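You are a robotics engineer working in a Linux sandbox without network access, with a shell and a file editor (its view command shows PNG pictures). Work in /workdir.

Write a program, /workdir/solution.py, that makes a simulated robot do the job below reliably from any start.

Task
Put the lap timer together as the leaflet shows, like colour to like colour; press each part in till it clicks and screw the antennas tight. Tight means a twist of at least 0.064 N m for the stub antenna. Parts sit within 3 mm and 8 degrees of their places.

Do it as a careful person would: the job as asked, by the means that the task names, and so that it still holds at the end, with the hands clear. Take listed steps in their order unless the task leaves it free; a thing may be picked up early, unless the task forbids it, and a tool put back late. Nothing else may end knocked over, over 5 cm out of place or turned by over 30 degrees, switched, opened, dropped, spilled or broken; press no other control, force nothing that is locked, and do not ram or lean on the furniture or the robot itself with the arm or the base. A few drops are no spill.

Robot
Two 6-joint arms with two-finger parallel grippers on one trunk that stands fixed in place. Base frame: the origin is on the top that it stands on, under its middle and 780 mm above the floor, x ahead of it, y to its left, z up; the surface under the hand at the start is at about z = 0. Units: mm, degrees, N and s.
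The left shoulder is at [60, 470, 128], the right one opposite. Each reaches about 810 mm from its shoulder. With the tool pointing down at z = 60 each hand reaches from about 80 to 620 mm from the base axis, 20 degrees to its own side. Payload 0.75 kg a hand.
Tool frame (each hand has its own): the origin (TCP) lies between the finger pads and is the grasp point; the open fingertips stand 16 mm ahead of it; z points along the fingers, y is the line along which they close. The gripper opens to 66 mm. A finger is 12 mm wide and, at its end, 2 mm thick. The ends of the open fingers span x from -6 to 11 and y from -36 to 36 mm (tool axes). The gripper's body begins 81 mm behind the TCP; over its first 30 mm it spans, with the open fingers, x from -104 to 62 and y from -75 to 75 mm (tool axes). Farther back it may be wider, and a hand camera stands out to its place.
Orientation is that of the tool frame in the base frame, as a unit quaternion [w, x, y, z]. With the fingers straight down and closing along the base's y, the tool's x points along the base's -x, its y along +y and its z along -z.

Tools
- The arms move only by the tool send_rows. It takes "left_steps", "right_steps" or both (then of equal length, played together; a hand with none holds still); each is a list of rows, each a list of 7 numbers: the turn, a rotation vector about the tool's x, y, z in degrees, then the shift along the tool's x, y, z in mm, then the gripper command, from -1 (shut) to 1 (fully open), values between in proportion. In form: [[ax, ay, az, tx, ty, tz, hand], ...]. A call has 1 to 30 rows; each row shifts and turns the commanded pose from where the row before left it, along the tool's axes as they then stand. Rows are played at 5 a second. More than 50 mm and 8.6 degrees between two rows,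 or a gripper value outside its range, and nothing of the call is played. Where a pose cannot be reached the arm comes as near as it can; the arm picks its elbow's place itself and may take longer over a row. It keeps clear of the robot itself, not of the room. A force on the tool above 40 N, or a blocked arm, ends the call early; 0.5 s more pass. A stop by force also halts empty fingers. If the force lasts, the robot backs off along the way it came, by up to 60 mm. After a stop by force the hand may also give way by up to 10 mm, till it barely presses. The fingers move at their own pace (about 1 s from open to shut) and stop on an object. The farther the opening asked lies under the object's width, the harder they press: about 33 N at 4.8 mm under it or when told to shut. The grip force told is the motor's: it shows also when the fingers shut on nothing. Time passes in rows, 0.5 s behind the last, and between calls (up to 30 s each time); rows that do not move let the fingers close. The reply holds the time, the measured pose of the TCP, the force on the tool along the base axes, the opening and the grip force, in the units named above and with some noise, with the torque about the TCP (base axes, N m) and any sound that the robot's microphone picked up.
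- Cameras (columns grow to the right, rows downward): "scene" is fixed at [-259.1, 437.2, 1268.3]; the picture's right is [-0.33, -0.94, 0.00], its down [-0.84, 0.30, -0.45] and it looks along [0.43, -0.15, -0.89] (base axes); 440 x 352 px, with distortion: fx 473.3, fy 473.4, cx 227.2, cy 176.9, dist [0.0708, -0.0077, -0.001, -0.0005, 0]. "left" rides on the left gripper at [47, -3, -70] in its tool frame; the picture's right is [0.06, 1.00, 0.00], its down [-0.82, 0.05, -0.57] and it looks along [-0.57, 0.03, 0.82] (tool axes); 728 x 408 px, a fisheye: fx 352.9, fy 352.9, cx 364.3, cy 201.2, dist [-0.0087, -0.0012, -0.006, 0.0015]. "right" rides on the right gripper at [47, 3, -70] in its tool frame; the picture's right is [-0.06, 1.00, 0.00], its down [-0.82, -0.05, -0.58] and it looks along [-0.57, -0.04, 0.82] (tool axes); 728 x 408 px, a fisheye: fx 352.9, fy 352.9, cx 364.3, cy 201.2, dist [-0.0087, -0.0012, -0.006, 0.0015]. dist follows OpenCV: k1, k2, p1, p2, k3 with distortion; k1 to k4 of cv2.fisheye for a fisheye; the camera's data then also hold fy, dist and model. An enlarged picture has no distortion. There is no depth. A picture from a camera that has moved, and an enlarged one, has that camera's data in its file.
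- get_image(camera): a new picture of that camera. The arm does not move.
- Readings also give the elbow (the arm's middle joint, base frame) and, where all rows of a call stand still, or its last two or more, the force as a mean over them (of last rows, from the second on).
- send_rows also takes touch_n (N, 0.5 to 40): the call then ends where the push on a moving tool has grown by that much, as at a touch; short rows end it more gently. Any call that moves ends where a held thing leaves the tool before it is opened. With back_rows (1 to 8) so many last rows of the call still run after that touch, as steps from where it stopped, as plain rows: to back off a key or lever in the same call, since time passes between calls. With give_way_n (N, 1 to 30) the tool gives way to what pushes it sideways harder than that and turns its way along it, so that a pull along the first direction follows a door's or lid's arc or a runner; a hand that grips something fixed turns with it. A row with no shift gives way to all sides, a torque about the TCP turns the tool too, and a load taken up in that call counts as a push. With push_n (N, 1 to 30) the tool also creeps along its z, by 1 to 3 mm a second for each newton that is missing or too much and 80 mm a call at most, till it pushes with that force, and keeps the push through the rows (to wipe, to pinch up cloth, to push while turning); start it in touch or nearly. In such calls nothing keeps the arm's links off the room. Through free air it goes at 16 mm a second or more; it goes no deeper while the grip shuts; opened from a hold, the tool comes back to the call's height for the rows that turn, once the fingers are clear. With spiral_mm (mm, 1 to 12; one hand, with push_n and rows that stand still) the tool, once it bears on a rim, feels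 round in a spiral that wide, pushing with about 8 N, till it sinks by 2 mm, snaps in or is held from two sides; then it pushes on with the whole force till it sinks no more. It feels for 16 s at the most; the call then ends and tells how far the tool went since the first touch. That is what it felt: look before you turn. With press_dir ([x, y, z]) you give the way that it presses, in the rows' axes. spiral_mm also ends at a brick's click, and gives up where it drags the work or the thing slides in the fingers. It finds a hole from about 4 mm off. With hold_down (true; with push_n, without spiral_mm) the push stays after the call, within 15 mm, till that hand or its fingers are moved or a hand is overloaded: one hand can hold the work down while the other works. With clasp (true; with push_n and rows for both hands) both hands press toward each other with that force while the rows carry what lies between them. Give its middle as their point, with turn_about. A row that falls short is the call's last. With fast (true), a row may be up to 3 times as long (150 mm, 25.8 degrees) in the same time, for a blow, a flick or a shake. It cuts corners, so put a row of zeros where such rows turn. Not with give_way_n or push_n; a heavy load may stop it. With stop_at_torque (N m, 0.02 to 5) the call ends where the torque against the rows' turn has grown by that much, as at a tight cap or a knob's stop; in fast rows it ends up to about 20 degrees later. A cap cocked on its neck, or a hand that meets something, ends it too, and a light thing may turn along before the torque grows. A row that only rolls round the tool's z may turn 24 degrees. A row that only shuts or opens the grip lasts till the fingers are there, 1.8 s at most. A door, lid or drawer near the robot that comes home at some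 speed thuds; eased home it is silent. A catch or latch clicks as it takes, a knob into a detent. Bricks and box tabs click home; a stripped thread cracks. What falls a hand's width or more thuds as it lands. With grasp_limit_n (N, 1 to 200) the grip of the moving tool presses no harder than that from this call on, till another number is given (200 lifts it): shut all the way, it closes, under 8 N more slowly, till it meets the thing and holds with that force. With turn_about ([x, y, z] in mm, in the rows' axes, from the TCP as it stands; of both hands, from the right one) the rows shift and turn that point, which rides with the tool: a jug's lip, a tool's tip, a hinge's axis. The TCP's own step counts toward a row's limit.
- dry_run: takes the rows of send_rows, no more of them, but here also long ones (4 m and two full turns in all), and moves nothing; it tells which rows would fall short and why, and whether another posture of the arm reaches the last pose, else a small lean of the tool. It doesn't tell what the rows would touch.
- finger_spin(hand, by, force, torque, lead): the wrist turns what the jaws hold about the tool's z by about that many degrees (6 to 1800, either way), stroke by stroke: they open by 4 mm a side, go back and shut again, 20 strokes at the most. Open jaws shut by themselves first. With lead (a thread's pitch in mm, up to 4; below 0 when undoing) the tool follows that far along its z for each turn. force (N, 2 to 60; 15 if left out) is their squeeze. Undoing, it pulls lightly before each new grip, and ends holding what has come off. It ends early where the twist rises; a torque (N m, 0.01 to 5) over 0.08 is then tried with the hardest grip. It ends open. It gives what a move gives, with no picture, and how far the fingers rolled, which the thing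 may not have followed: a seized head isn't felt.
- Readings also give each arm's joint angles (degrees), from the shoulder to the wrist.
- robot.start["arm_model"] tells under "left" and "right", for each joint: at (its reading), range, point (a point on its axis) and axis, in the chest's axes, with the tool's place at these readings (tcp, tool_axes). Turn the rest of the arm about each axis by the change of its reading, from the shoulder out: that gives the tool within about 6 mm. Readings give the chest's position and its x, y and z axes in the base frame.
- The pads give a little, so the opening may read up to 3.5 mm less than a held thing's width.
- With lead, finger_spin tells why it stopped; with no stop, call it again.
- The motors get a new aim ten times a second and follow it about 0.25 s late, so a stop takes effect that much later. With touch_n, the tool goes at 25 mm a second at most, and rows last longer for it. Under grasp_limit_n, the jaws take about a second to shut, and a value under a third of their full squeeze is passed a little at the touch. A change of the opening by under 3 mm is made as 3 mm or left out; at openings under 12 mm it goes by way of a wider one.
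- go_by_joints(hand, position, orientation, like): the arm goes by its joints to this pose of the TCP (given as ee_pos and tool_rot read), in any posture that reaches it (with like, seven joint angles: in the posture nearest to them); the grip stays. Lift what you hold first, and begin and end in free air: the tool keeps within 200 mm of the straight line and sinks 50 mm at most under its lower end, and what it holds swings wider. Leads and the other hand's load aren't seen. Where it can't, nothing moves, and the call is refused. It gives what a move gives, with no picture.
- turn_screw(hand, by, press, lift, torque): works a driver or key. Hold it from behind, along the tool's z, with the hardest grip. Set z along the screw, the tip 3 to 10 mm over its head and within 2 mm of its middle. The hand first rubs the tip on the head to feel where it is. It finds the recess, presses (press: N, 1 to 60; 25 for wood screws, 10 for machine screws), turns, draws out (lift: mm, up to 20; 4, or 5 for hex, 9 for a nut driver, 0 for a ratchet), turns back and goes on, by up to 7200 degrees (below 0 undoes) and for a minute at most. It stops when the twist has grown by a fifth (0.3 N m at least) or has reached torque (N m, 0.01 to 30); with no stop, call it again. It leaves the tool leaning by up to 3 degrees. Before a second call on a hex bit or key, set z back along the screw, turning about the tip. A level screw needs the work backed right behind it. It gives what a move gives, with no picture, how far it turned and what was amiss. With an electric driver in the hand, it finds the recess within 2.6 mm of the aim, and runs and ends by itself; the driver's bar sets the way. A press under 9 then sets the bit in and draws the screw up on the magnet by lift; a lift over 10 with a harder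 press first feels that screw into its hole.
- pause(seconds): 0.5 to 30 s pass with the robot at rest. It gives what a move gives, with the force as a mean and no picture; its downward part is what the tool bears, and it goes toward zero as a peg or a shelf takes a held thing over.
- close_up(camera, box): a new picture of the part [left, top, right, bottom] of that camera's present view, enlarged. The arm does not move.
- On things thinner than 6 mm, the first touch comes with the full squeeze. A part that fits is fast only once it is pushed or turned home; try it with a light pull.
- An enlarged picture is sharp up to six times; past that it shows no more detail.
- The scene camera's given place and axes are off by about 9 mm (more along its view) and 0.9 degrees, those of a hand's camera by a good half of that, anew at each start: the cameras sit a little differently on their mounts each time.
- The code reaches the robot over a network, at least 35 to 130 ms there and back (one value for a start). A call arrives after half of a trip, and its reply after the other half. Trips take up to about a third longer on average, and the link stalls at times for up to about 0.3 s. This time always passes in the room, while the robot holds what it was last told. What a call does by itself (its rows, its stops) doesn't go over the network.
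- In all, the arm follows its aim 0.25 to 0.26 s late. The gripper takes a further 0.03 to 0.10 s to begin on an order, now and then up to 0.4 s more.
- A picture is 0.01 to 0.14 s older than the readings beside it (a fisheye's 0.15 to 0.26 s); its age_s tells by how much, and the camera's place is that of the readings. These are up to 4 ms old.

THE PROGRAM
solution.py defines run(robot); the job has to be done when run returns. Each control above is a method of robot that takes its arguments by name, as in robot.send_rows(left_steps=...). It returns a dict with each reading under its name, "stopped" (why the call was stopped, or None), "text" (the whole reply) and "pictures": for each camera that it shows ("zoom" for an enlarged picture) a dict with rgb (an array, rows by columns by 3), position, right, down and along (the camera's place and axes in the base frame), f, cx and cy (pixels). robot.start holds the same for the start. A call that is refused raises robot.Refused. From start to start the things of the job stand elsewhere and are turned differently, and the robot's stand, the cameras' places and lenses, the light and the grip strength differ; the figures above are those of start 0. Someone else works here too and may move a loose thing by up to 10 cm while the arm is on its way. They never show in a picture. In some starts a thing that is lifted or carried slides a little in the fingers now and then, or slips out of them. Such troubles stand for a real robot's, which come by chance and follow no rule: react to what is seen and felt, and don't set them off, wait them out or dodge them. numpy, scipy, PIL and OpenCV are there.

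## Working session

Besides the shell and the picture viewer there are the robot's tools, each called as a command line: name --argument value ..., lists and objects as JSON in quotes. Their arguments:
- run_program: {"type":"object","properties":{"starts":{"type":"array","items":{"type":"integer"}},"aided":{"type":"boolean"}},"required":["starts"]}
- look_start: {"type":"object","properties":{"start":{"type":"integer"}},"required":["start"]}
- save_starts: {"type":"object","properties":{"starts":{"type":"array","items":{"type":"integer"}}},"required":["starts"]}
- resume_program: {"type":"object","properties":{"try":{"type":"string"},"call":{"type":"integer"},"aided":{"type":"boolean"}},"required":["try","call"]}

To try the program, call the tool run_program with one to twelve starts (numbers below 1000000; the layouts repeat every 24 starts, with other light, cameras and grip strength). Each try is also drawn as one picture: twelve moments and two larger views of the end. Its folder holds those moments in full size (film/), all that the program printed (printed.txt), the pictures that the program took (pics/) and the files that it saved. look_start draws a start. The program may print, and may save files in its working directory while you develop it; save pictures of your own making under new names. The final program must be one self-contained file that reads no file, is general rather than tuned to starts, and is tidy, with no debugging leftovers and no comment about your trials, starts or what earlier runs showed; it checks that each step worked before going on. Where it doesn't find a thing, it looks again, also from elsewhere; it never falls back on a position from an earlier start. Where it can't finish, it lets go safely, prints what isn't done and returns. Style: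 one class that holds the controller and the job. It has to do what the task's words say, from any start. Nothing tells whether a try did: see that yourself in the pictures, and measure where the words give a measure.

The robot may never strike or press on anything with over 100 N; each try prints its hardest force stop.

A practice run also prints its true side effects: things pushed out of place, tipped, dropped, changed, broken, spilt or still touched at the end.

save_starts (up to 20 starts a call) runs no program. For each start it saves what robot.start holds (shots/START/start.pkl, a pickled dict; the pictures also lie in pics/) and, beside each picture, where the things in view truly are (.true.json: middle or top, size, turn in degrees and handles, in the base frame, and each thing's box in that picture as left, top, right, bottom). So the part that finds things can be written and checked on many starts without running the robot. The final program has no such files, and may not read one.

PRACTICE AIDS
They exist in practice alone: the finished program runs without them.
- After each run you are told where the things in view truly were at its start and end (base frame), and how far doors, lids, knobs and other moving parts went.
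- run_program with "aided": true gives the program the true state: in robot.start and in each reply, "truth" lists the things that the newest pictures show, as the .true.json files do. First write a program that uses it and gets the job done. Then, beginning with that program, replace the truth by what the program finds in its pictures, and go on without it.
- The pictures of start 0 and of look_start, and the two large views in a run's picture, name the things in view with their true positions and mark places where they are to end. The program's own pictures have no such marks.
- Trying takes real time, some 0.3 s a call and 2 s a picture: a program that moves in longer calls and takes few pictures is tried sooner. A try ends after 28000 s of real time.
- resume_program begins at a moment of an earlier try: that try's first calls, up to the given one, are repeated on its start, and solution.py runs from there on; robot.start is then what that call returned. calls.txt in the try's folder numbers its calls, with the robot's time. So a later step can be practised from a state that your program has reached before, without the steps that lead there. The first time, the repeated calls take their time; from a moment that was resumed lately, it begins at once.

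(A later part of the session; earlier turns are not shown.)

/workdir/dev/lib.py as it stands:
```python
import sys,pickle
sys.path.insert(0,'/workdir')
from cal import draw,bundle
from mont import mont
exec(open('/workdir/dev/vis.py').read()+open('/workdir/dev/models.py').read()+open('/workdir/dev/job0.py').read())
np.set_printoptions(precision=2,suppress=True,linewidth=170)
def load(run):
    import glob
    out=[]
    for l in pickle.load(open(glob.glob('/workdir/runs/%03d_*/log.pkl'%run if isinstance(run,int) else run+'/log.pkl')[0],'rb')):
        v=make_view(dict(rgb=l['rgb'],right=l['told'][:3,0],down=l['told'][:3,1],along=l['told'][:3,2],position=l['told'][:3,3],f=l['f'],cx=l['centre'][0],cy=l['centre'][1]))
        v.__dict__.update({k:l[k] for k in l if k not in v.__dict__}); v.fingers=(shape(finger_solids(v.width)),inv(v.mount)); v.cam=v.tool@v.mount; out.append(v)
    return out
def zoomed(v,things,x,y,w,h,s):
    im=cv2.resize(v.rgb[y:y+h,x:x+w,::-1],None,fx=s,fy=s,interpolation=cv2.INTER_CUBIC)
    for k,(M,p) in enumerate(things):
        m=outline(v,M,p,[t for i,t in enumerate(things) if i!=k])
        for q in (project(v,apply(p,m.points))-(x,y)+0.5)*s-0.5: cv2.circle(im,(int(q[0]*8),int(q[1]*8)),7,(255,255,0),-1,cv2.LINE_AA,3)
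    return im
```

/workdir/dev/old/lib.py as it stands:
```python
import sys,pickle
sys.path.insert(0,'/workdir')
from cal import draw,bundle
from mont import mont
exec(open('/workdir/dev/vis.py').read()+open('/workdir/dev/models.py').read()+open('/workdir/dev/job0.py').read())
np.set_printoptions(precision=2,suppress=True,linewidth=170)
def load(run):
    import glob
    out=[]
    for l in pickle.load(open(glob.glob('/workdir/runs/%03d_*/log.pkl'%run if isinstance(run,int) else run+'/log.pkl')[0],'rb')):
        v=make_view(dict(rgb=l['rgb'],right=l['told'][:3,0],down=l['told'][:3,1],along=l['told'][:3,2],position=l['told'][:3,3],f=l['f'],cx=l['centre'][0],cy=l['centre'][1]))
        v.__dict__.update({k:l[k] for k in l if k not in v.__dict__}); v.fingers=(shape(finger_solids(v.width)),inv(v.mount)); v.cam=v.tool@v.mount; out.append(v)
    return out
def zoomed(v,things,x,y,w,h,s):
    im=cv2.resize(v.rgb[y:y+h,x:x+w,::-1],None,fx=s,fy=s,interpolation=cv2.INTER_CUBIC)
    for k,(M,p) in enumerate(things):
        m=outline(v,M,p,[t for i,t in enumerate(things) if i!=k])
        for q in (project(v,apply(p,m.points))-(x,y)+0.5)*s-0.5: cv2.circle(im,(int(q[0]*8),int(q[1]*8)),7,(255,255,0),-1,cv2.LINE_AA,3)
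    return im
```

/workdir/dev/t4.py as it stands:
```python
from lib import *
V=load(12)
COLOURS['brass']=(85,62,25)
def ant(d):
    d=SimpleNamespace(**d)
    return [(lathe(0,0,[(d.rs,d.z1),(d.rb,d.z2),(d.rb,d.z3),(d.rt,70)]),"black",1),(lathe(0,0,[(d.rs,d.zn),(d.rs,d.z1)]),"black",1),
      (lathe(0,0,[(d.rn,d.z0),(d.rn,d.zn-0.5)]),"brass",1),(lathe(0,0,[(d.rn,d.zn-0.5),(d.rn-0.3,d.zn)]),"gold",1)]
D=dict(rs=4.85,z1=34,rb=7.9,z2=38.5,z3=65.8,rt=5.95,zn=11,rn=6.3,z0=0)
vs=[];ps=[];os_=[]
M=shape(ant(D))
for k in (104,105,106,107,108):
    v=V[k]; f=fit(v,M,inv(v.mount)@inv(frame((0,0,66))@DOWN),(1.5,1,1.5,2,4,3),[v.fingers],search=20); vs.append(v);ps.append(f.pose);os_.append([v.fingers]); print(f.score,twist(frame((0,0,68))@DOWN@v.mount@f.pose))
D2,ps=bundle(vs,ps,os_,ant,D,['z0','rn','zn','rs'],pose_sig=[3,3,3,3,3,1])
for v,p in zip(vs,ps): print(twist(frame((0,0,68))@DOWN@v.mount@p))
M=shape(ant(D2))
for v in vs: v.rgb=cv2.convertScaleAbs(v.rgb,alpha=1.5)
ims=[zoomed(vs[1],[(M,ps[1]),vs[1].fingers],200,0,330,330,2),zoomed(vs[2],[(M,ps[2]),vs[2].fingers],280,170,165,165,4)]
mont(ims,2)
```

View /workdir/v/a.png

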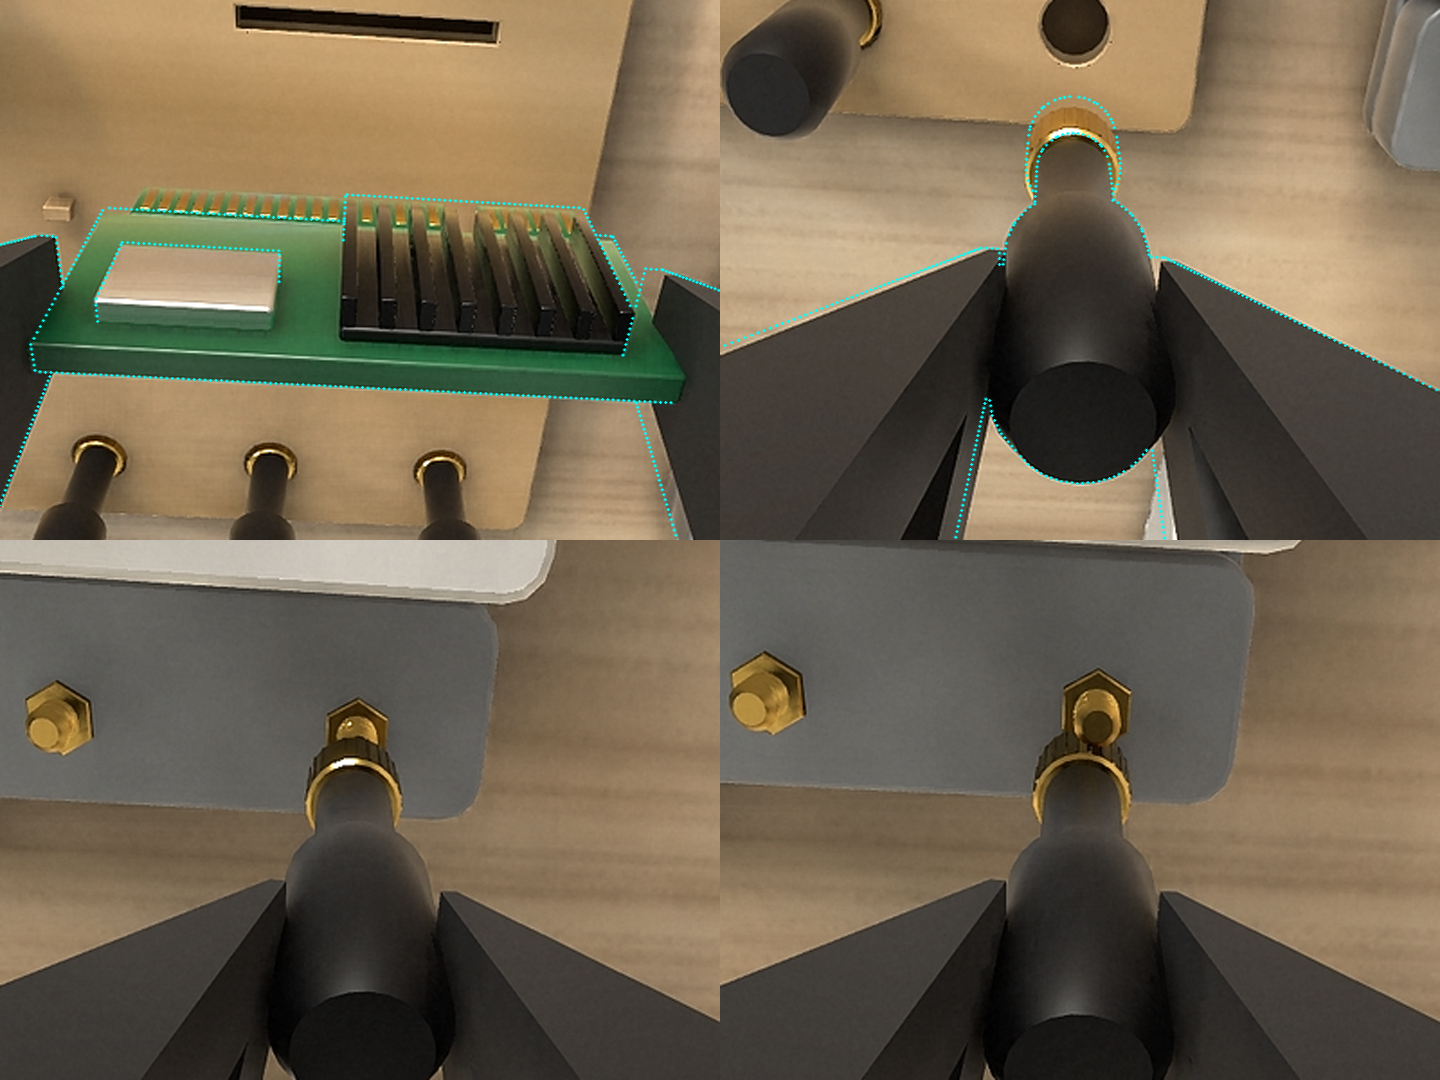

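```bash
cd /workdir/dev; sed -i "s/^COLOURS\['brass'\]=.*/import vis; COLOURS['brass']=vis.COLOURS['brass']=(85,62,25)/" t4.py; python3 t4.py | tail -8
```

```text
0.7902216268899112 [ 0.25 -0.1   3.76 -1.   -1.05 -0.06]
z0=0.81(0.75), rn=6.32(0.03), zn=11.39(0.52), rs=5.32(0.06)
match [0.68 0.65 0.75 0.68 0.76]
[ 0.06 -0.31  4.03 -1.19 -1.07 -0.06]
[ 0.15 -0.24  4.12 -1.16 -1.15 -0.54]
[ 0.1  -0.2   3.94 -1.1  -1.06 -0.17]
[ 0.09 -0.2   4.04 -1.09 -1.1   0.01]
[ 0.08 -0.21  4.07 -1.08 -1.11 -0.03]
```

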